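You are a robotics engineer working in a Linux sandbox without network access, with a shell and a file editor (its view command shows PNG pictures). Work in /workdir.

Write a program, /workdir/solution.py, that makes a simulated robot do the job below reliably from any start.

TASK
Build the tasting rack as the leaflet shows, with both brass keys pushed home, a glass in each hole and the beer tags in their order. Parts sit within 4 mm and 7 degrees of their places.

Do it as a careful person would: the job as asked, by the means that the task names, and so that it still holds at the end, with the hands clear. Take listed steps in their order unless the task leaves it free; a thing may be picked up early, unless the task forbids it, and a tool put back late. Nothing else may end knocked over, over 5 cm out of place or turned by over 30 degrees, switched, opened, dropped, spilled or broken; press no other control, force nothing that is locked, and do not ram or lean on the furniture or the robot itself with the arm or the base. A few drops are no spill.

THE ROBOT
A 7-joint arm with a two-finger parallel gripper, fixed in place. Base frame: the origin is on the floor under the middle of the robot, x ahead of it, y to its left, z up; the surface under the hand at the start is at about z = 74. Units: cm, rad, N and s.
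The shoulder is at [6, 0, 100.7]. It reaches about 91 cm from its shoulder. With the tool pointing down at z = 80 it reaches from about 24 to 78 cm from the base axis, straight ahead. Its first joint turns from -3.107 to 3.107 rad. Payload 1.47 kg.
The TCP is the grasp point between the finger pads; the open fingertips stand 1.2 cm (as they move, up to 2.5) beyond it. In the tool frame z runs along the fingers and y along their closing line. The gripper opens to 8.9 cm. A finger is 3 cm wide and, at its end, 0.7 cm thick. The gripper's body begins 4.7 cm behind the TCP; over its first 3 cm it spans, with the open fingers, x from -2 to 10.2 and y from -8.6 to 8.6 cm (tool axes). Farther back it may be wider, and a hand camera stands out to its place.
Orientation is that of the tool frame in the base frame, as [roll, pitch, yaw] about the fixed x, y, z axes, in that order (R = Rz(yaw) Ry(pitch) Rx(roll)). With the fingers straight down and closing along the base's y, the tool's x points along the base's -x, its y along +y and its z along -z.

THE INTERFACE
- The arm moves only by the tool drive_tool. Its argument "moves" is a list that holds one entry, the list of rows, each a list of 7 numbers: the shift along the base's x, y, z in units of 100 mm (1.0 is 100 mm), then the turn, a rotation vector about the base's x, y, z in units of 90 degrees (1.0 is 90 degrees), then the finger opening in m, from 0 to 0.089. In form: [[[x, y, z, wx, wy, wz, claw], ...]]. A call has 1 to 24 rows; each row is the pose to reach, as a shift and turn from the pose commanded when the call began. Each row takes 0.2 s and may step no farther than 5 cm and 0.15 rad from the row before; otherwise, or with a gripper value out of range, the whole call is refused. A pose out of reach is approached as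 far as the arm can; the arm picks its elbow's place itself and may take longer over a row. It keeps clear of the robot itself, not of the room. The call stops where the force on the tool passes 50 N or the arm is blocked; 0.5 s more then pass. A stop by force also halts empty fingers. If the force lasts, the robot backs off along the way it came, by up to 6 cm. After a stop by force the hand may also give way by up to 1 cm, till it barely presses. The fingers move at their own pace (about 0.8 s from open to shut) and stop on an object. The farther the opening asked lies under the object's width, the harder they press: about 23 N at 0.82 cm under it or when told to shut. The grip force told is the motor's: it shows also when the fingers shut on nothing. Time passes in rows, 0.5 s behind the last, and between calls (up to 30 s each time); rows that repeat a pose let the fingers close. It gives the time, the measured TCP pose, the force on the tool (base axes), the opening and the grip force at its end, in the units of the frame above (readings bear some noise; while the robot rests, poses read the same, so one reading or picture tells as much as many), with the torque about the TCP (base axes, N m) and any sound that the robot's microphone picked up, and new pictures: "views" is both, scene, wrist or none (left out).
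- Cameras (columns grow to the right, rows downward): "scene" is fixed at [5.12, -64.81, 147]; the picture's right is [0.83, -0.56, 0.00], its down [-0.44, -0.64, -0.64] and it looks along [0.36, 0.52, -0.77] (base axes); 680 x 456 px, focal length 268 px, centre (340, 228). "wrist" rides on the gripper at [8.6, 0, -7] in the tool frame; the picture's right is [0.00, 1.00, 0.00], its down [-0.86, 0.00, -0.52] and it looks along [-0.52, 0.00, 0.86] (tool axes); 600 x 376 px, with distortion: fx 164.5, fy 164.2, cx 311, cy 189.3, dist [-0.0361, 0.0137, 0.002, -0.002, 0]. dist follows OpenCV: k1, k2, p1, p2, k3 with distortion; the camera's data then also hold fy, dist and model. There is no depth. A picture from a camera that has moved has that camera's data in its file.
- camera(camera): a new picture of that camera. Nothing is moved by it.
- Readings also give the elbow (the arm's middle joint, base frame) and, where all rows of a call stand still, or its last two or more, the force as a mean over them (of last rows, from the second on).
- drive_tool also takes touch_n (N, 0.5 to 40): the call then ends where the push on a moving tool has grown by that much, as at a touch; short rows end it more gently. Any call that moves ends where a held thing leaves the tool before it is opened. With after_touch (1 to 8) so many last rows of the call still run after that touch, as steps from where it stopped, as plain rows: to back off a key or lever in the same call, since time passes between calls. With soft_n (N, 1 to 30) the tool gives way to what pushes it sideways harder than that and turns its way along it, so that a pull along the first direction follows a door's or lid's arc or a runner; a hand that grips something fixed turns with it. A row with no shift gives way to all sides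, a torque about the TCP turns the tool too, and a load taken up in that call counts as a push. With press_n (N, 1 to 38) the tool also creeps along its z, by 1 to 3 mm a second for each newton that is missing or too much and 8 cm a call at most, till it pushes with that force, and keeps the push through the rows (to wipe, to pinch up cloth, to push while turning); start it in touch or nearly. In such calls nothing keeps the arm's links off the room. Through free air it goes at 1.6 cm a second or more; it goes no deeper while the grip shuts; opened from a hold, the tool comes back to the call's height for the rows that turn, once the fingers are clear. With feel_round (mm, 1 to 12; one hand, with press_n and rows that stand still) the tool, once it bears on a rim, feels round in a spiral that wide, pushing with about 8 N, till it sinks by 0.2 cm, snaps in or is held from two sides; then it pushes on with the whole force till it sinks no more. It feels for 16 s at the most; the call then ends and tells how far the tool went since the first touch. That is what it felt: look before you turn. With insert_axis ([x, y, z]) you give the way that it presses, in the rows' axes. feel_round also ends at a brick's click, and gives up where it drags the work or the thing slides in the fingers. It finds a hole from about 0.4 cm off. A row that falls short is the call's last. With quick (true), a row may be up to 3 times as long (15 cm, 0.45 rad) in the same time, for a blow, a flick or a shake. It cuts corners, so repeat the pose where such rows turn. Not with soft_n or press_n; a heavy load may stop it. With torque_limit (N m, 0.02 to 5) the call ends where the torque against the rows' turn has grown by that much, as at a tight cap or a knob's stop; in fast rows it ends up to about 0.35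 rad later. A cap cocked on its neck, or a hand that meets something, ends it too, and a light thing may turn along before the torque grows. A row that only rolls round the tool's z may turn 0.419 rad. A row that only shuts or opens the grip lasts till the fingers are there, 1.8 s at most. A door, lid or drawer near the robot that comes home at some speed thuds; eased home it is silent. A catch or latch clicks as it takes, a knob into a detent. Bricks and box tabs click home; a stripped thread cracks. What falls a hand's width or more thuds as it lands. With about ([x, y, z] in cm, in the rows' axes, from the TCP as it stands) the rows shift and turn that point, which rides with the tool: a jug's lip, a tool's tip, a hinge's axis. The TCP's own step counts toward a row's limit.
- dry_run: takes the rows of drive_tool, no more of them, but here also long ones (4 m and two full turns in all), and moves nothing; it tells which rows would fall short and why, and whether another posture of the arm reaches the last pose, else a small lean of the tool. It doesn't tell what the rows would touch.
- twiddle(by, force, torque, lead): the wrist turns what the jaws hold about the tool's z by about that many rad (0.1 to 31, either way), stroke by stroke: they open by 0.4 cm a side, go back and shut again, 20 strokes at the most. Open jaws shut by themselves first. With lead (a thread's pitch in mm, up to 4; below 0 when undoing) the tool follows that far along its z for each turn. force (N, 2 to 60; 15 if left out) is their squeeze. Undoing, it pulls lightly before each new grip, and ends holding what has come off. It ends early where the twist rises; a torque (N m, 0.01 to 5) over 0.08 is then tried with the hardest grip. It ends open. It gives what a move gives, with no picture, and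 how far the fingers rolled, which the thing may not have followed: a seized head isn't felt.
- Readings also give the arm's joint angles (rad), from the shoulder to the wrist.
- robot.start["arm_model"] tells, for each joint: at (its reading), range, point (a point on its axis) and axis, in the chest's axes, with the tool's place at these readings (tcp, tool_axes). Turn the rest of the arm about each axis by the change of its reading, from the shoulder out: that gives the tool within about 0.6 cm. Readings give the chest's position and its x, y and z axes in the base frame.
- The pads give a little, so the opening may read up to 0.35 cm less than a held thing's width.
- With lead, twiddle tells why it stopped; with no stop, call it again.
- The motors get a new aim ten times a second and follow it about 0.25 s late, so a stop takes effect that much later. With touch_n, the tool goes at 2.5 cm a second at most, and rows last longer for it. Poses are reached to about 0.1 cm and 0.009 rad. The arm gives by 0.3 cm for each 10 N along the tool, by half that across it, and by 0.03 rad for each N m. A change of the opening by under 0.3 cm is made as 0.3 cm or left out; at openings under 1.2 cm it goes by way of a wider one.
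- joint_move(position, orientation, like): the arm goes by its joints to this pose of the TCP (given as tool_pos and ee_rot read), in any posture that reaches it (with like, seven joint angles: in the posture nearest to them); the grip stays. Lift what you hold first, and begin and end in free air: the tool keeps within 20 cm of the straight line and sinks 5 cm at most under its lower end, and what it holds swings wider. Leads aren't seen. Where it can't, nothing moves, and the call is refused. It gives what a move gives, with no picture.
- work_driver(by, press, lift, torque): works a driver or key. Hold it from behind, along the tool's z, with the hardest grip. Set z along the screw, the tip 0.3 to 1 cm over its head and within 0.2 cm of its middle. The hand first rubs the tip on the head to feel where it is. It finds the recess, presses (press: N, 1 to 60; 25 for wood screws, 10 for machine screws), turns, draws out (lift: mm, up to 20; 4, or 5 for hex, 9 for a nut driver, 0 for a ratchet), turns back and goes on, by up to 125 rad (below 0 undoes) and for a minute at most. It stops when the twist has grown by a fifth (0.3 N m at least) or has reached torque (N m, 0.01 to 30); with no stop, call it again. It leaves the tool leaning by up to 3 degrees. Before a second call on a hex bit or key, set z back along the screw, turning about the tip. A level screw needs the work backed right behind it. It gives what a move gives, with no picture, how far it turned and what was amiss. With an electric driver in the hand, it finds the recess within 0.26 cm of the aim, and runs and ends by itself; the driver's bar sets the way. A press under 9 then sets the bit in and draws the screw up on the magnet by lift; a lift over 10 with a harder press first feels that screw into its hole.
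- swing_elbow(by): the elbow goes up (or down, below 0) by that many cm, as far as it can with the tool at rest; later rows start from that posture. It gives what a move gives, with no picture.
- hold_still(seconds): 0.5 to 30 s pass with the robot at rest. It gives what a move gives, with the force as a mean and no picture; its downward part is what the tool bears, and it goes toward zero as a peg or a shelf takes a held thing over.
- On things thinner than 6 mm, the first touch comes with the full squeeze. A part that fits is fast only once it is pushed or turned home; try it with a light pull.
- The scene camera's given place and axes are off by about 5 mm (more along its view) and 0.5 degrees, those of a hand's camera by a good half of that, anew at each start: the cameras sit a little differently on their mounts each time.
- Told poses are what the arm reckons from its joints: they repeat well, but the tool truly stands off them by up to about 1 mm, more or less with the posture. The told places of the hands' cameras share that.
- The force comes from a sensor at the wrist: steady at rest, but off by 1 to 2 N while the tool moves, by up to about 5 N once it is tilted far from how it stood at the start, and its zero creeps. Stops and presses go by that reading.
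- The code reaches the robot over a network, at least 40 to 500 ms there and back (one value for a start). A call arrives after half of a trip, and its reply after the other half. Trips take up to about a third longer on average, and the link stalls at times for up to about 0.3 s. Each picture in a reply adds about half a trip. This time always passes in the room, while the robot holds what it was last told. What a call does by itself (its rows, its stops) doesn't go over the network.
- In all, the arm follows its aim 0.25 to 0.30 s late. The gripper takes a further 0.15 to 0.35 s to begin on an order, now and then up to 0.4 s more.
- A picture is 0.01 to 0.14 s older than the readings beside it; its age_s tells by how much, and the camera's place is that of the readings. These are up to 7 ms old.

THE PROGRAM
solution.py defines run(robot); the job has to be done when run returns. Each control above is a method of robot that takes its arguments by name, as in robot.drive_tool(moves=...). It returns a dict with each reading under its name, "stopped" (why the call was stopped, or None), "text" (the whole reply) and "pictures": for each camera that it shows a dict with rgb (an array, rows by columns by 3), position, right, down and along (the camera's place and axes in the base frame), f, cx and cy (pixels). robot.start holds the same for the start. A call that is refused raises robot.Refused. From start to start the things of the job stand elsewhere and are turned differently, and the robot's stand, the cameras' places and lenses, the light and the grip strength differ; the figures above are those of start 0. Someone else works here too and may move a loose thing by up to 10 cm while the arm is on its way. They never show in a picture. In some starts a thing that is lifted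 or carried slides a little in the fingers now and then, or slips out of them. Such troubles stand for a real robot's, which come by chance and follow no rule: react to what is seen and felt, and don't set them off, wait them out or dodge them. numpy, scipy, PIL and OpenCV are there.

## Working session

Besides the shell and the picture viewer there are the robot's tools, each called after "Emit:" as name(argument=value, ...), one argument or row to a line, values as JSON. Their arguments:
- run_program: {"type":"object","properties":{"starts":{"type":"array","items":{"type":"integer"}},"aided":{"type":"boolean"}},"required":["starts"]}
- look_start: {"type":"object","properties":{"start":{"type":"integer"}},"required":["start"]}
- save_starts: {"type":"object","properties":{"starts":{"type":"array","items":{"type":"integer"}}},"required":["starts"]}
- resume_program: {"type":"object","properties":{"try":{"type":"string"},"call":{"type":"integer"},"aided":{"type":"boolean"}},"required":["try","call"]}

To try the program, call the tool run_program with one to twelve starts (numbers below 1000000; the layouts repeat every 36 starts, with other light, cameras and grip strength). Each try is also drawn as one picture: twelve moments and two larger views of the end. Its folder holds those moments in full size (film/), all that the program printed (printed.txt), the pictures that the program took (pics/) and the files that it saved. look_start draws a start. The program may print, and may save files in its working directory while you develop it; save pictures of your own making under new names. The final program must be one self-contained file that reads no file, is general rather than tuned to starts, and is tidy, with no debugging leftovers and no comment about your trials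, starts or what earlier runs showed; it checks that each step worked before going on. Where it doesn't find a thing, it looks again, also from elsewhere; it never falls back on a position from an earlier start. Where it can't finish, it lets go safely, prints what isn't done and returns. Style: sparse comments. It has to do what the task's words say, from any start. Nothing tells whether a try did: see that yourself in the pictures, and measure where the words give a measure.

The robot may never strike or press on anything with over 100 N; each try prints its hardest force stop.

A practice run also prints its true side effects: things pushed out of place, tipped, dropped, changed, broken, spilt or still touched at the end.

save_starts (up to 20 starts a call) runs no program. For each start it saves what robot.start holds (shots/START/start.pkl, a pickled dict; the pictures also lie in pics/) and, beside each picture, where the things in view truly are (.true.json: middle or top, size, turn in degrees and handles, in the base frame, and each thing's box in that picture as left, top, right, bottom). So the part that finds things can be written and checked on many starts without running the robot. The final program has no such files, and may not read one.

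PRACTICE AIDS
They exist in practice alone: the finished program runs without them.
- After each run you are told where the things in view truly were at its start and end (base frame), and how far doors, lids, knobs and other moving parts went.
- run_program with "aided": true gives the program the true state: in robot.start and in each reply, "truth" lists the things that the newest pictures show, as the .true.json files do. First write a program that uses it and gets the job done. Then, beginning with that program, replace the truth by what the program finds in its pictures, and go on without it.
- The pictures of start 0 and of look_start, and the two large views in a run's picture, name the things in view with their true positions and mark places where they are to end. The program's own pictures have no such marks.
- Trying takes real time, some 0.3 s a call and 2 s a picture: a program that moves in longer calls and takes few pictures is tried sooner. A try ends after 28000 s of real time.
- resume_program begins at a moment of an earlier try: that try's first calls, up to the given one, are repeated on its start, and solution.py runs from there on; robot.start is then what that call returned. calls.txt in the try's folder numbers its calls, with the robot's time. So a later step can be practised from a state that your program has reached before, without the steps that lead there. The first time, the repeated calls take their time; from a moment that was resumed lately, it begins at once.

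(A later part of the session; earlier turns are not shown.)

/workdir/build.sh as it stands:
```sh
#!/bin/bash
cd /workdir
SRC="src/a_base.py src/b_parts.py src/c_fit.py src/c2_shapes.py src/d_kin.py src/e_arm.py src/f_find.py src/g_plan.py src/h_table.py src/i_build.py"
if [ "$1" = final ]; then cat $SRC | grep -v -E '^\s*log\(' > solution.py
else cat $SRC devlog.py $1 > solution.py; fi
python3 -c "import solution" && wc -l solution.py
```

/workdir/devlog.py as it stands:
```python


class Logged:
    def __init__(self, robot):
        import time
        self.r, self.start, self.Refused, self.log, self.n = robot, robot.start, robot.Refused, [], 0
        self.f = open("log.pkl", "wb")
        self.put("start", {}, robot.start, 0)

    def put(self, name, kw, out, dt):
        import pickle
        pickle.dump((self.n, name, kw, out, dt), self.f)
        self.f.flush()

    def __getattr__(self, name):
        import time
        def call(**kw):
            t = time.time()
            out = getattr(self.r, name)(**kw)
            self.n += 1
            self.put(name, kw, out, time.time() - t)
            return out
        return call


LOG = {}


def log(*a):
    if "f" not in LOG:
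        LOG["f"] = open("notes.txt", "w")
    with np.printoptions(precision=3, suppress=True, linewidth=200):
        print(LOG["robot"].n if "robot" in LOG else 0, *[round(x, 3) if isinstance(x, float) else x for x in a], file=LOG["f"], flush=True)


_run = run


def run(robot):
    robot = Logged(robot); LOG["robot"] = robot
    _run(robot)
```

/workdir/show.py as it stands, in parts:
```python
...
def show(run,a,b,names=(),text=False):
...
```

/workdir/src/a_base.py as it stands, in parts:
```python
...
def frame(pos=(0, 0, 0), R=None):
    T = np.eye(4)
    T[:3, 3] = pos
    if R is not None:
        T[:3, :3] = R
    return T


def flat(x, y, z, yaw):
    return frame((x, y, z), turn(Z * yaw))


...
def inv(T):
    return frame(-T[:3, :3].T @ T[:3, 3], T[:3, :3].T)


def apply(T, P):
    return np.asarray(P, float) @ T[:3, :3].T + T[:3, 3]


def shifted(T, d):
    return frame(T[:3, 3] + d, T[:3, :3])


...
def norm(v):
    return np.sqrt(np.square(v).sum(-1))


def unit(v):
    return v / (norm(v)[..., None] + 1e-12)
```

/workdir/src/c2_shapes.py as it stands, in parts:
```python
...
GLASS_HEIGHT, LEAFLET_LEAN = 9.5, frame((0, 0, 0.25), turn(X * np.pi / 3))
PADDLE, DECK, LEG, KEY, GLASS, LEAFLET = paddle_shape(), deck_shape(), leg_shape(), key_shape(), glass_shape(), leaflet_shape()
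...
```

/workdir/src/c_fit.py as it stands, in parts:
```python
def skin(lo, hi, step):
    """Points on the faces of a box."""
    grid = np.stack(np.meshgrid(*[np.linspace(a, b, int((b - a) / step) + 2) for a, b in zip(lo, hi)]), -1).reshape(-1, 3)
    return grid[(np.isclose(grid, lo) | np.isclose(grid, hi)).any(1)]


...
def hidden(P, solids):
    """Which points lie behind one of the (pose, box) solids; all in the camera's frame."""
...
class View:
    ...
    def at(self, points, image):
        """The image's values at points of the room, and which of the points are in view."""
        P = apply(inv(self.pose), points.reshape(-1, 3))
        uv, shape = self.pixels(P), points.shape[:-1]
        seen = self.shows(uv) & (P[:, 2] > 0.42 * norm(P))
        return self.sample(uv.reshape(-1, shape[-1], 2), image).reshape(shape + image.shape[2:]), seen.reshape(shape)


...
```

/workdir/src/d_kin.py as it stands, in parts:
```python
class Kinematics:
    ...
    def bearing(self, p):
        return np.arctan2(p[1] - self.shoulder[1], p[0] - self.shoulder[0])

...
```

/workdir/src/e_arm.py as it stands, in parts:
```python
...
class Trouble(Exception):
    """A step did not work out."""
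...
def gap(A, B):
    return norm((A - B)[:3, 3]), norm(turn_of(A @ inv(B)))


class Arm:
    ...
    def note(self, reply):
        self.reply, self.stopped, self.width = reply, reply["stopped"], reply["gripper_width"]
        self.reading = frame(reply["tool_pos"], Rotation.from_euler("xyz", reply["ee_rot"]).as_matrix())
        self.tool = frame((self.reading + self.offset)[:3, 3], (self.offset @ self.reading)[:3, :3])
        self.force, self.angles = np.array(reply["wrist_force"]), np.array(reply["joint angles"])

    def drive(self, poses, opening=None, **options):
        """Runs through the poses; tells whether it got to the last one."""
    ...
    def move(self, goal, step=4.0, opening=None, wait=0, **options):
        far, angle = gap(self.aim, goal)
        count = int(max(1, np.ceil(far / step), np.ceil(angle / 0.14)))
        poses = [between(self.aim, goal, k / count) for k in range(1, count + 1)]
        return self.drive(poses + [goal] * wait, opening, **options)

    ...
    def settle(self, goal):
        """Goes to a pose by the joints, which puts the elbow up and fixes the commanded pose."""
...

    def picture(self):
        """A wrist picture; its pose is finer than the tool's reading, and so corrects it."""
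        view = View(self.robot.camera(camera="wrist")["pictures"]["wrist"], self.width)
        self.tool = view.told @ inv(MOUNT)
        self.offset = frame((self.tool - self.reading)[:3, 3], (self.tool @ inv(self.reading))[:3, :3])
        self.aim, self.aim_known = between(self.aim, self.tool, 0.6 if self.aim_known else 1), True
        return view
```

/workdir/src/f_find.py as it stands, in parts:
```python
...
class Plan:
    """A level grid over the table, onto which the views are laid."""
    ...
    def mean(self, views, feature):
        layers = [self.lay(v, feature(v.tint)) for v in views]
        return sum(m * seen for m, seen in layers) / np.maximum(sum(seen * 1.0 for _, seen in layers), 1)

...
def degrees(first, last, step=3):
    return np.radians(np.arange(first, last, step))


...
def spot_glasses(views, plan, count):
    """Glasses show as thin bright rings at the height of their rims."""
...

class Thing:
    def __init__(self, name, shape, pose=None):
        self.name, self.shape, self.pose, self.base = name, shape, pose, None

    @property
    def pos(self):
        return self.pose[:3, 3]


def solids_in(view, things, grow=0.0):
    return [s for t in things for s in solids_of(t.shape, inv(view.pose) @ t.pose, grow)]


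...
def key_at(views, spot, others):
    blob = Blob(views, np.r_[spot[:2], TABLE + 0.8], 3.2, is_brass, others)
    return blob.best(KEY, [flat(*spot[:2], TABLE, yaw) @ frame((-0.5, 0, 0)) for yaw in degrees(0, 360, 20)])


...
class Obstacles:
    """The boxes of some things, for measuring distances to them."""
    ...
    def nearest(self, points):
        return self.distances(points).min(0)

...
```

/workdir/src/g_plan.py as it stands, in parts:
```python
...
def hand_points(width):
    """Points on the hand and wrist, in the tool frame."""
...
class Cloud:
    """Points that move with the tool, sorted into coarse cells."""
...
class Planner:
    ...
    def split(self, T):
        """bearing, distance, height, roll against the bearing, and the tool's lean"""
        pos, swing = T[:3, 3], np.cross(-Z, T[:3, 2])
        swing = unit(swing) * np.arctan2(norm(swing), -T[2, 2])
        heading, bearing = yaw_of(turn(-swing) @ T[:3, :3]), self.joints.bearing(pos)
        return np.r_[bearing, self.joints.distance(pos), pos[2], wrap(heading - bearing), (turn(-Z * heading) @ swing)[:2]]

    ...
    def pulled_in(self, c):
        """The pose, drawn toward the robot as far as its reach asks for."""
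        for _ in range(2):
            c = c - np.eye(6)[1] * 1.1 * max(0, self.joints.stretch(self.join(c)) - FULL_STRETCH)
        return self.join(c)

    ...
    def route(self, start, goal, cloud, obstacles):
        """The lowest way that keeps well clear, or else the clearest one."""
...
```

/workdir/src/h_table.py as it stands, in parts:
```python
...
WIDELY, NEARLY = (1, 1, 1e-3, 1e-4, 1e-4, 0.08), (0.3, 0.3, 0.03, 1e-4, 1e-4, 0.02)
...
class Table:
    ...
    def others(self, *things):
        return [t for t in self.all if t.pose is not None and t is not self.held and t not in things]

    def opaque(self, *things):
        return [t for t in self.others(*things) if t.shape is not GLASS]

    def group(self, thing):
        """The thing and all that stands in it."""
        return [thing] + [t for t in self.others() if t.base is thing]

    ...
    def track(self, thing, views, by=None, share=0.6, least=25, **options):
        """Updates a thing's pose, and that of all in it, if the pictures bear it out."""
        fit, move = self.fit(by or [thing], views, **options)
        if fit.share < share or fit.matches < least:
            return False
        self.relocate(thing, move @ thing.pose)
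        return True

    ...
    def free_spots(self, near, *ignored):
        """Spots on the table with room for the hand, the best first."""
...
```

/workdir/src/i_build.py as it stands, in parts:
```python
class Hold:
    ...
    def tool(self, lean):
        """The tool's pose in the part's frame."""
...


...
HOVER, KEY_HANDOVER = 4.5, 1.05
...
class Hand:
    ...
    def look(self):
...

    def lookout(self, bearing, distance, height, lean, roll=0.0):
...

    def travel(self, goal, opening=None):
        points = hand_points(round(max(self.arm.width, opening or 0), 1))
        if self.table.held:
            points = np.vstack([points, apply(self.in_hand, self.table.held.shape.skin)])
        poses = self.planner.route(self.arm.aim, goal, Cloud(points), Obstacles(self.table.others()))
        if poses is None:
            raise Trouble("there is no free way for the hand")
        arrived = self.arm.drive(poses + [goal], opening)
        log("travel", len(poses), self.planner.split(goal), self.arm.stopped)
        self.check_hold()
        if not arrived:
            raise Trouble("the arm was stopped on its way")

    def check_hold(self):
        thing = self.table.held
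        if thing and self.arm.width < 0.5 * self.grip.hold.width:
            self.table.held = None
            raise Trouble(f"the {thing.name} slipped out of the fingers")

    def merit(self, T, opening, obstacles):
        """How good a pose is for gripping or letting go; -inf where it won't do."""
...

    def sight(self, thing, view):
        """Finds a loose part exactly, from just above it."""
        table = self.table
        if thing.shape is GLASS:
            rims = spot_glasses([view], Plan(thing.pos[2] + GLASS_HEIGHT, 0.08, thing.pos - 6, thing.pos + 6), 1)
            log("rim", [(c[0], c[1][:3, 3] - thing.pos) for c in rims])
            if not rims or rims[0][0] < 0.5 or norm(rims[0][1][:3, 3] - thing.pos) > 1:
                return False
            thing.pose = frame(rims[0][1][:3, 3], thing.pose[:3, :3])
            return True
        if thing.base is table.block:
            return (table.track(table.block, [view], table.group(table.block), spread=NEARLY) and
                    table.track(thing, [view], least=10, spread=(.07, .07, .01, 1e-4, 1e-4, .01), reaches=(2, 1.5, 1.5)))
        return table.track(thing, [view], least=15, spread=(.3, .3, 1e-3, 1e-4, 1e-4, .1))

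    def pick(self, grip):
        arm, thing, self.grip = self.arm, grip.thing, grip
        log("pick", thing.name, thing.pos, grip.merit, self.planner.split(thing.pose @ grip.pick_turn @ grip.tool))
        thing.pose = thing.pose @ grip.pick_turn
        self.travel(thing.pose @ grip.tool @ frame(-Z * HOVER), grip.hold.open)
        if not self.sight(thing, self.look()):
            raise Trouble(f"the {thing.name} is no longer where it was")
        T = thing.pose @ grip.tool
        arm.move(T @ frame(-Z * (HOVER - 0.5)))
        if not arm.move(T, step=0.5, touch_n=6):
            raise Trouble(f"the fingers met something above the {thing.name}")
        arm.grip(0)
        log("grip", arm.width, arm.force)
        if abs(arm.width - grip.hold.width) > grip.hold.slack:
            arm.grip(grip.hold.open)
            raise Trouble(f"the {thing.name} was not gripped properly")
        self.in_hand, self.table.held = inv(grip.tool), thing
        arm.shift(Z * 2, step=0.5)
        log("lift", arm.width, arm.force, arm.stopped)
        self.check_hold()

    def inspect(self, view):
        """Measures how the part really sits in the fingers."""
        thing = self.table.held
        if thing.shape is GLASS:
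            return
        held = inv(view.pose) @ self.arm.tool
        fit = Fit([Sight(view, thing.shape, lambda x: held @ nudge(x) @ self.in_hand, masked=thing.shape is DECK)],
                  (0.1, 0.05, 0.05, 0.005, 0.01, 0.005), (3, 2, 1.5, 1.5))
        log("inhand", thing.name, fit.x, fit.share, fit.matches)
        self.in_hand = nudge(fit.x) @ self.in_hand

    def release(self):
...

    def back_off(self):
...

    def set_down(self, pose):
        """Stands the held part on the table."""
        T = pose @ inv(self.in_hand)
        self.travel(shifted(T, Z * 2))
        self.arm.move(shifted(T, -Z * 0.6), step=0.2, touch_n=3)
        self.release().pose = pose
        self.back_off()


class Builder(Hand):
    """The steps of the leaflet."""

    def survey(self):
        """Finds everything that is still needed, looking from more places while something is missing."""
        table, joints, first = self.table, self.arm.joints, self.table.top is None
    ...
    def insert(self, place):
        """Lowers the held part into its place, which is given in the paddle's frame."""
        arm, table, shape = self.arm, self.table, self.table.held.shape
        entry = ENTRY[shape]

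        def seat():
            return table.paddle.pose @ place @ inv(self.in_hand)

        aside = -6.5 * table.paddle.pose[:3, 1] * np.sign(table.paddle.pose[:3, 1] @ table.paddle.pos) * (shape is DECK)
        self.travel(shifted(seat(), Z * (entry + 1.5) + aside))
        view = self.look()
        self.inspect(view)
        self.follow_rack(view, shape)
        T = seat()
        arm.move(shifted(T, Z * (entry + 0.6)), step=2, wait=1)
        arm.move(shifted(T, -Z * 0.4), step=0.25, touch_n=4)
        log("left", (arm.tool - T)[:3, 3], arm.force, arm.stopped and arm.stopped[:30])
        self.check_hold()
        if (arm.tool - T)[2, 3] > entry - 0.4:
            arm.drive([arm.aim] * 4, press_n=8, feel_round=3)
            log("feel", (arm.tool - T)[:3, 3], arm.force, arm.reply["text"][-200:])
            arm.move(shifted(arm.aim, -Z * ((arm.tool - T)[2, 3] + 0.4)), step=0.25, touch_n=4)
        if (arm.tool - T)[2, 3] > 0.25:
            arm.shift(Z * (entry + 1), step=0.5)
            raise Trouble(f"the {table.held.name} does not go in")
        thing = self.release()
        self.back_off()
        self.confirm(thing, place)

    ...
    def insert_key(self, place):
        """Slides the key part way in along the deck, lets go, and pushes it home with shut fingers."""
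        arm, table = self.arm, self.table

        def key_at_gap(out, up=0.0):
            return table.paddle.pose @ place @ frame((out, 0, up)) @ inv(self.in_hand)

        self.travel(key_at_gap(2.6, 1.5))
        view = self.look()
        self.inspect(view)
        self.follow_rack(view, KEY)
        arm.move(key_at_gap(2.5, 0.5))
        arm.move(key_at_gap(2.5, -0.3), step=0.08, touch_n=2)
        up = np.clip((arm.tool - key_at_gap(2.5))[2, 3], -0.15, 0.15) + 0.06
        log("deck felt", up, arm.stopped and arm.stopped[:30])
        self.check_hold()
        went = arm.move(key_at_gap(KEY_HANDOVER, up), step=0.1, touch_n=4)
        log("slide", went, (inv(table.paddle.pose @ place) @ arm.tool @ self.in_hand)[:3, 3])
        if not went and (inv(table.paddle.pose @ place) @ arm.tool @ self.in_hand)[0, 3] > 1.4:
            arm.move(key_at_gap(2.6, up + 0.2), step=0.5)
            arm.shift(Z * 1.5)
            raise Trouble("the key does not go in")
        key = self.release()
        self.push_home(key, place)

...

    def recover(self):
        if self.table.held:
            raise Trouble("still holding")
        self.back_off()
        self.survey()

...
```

View /workdir/v/a.png

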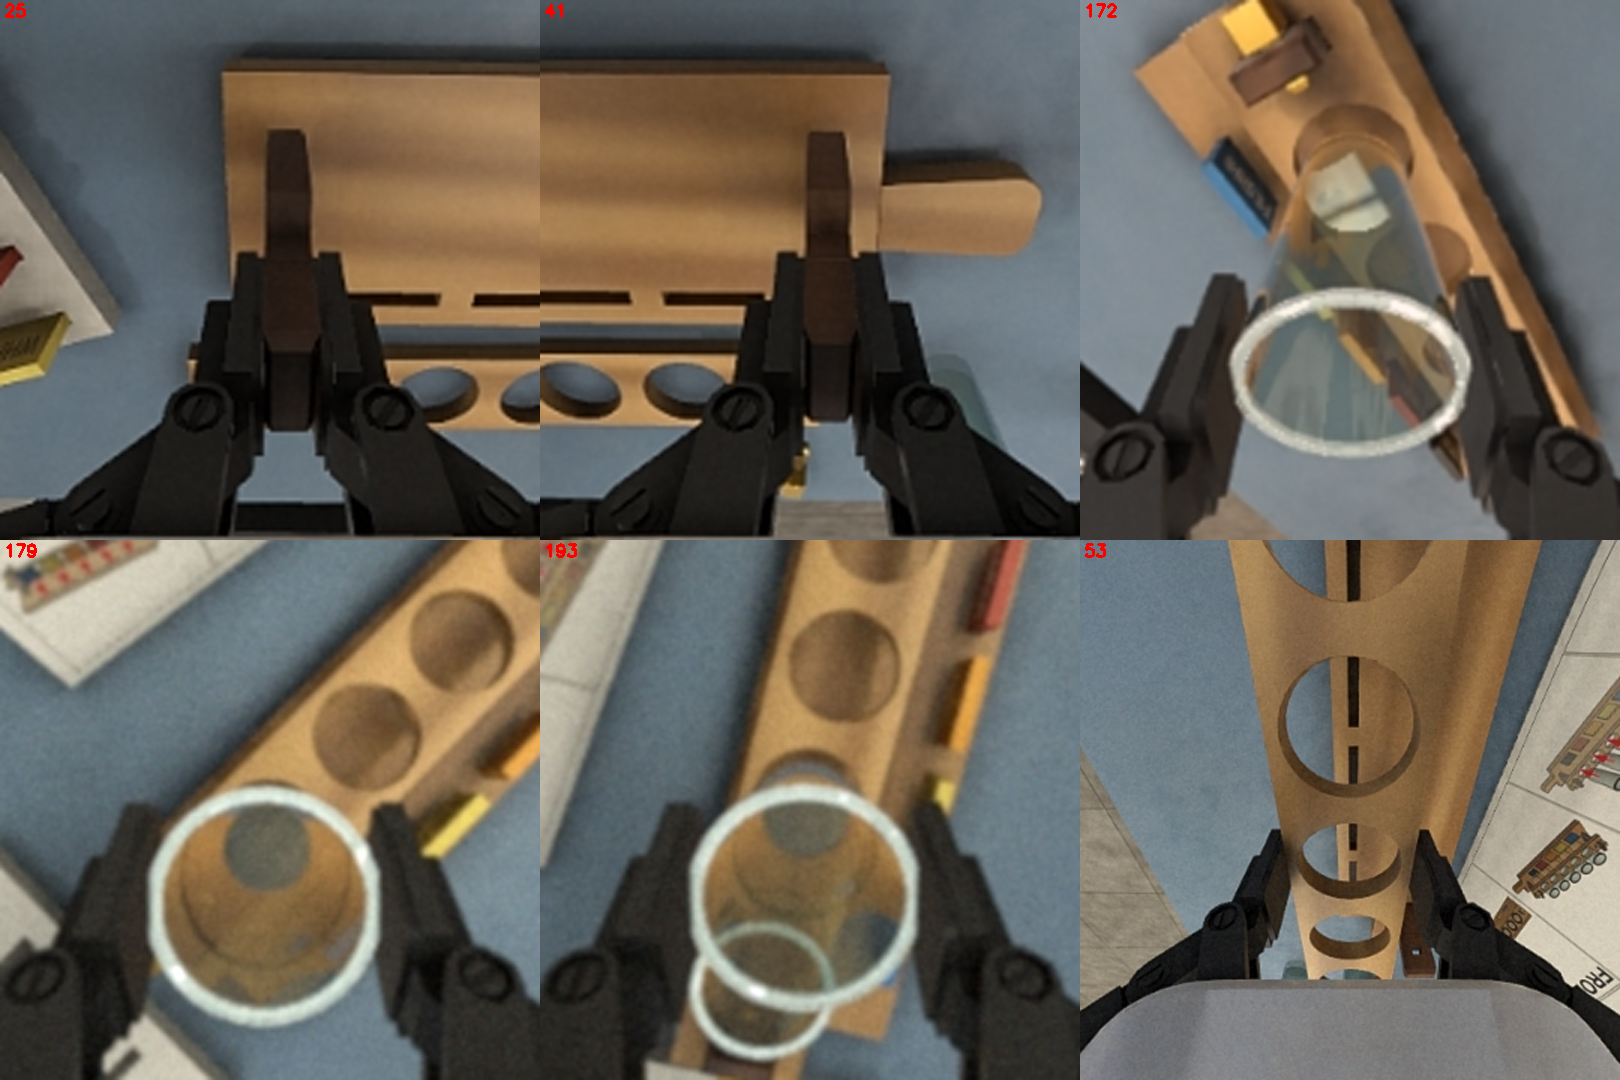

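```bash
cd /workdir
python3 - <<'EOF'
def sub(path, a, b, n=1):
    s=open(path).read(); assert s.count(a)>=1, (path,a); open(path,'w').write(s.replace(a,b) if n==0 else s.replace(a,b,n))
B='src/i_build.py'
sub('devlog.py','''def log(*a):
''','''def log(*a):
    if a[0] == "dump":
        import pickle
        with open("dumps.pkl", "ab") as f:
            return pickle.dump((LOG["robot"].n,) + a[1:], f)
''')
sub('src/e_arm.py','''    def picture(self):''','''    def raise_elbow(self):
        try:
            self.note(self.robot.swing_elbow(by=30))
        except self.robot.Refused:
            pass
        log("elbow", self.angles, self.stopped, gap(self.aim, self.tool))

    def picture(self):''')
s=open(B).read()
a=s.index('    def travel('); b=s.index('    def check_hold(')
s=s[:a]+'''    def head_for(self, goal, opening=None):
        """Follows a free way; tells whether the arm got to the goal."""
        arm, points = self.arm, hand_points(round(max(self.arm.width, opening or 0), 1))
        if self.table.held:
            points = np.vstack([points, apply(self.in_hand, self.table.held.shape.skin)])
        poses = self.planner.route(arm.aim, goal, Cloud(points), Obstacles(self.table.others()))
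        if poses is None:
            raise Trouble("there is no free way for the hand")
        arm.drive(poses + [goal], opening)
        log("travel", len(poses), self.planner.split(goal), arm.angles, arm.stopped)
        self.check_hold()
        if arm.stopped and "force" in arm.stopped:
            raise Trouble("the arm was stopped on its way")
        return np.dot(gap(arm.tool, goal), (1, 10)) < 0.8

    def travel(self, goal, opening=None):
        """Goes to a pose; where the joints have wound up, they are first unwound high above the table."""
        arm = self.arm
        if abs(arm.angles[2]) > 0.5 and not self.table.held:
            arm.raise_elbow()
        if self.head_for(goal, opening) and (self.table.held or abs(arm.angles[4]) < 1.8):
            return
        high = self.lookout(arm.joints.bearing(goal[:3, 3]), 38, 112, 0)
        self.head_for(high)
        log("unwind", arm.angles)
        if not (arm.tool[2, 3] > 106 and arm.settle(high) and self.head_for(goal, opening)):
            raise Trouble("the arm does not get there")

'''+s[b:]
a=s.index('    def sight('); b=s.index('    def pick(')
s=s[:a]+'''    def sight(self, thing, view):
        """Finds a part exactly, from just above it."""
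        table = self.table
        if thing.shape is GLASS:
            score, pose = rim_near(view, thing.pose)
            log("rim", score, (pose - thing.pose)[:3, 3])
            thing.pose = pose if score > 0.5 else thing.pose
            return score > 0.5
        if thing.base is table.block:
            return (table.track(table.block, [view], table.group(table.block), spread=NEARLY) and
                    table.track(thing, [view], least=10, spread=(.07, .07, .01, 1e-4, 1e-4, .01), reaches=(2, 1.5, 1.5)))
        return table.track(thing, [view], share=0.7, least=15, spread=(.3, .3, 1e-3, 1e-4, 1e-4, .1))

    def watch_glasses(self, view):
        """Makes sure that the loose glasses in sight still stand where they did."""
        table = self.table
        for glass in table.glasses:
            if glass.base is None and glass is not table.held:
                rim = apply(glass.pose, GLASS.P)
                ahead = rim.mean(0) - view.pose[:3, 3]
                seen = view.at(rim, view.tint)[1] & ~hidden(apply(inv(view.pose), rim), solids_in(view, table.opaque(), 0.3))
                if seen.mean() > 0.9 and norm(ahead) < 40 and unit(ahead)[2] < -0.3:
                    log("watch", rim_near(view, glass.pose)[0], norm(ahead), unit(ahead)[2])
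                    if rim_near(view, glass.pose)[0] < 0.25:
                        raise Trouble("a glass has been moved")

'''+s[b:]
s=s.replace('''        self.travel(thing.pose @ grip.tool @ frame(-Z * HOVER), grip.hold.open)
        if not self.sight(thing, self.look()):
''','''        hover = thing.pose @ grip.tool @ frame(-Z * HOVER)
        if thing.shape is not GLASS and any(t.base is None and norm(t.pos - thing.pos) < 22 for t in self.table.glasses):
            self.travel(self.planner.pulled_in(self.planner.split(shifted(hover, Z * 8))), grip.hold.open)
            self.watch_glasses(self.look())
        self.travel(hover, grip.hold.open)
        view = self.look()
        self.watch_glasses(view)
        if not self.sight(thing, view):
''')
s=s.replace('''        held = inv(view.pose) @ self.arm.tool
''','''        held = inv(view.pose) @ self.arm.tool
        log("dump", "inhand", thing.name, view.pose, self.arm.tool, self.in_hand, self.arm.width)
''')
s=s.replace('''        thing = self.table.held
        if thing.shape is GLASS:
            return
''','''        thing = self.table.held
        if thing.shape is GLASS:
            log("dump", "inhand", thing.name, view.pose, self.arm.tool, self.in_hand, self.arm.width)
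            return
''')
s=s.replace('''        self.arm.move(shifted(T, -Z * 0.6), step=0.2, touch_n=3)
        self.release().pose = pose
        self.back_off()
''','''        self.arm.move(shifted(T, -Z * 0.6), step=0.2, touch_n=3)
        self.check_hold()
        thing = self.release()
        thing.pose = pose
        self.back_off()
        if thing.shape is KEY:
            score, pose = key_at([self.look()], thing.pos, self.table.opaque(thing))
            log("set down", score, gap(pose, thing.pose))
            thing.pose = pose if score > 0.45 else thing.pose
''')
s=s.replace('''        if (arm.tool - T)[2, 3] > entry - 0.4:
''','''        slid = 0.65 if entry < 2 else 1.2
        if (arm.tool - T)[2, 3] > slid:
''')
s=s.replace('''        if (arm.tool - T)[2, 3] > 0.25:
''','''            self.check_hold()
        if (arm.tool - T)[2, 3] > slid:
''')
s=s.replace("[2, 3], -0.15, 0.15) + 0.06","[2, 3], -0.15, 0.8) + 0.06").replace("arm.move(key_at_gap(2.5, 0.5))","arm.move(key_at_gap(2.5, 0.9))").replace("self.travel(key_at_gap(2.6, 1.5))","self.travel(key_at_gap(2.6, 1.8))")
s=s.replace("self.travel(shifted(seat(), Z * (entry + 1.5) + aside))","self.travel(shifted(seat(), Z * (entry + 1.8) + aside))").replace("Z * (entry + 0.6)), step=2","Z * (entry + 0.9)), step=2")
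s=s.replace('''        if self.table.held:
            raise Trouble("still holding")
        self.back_off()
''','''        if self.table.held:
            return self.put_away()
        self.back_off()
''')
s=s.replace('''    def recover(self):
''','''    def put_away(self):
        """Stands the held part on the table, so that it can be gripped afresh."""
        thing, grip = self.table.held, self.grip
        things = Obstacles(self.table.others())
        for spot in self.table.free_spots(self.arm.tool[:3, 3]):
            poses = [flat(*spot - Z * thing.shape.skin[:, 2].min(), yaw) for yaw in degrees(0, 360, 30)]
            merits = [self.merit(pose @ grip.tool, grip.hold.loose, things) + min(3, things.nearest(apply(pose, thing.shape.skin)).min())
                      for pose in poses]
            if max(merits) > 2:
                return self.set_down(poses[np.argmax(merits)])
        raise Trouble(f"there is no room to set the {thing.name} down")

    def recover(self):
''')
open(B,'w').write(s)
sub('src/f_find.py','''class Thing:''','''def rim_near(view, pose):
    """The best rim within a centimetre of where a standing glass is thought to be."""
    pos = pose[:3, 3]
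    rims = spot_glasses([view], Plan(pos[2] + GLASS_HEIGHT, 0.08, pos - 4.4, pos + 4.4), 3)
    return next(((score, frame(p[:3, 3], pose[:3, :3])) for score, p in rims if norm(p[:3, 3] - pos) < 1), (0, pose))


class Thing:''')
EOF
./build.sh
```

```text
1474 solution.py
```

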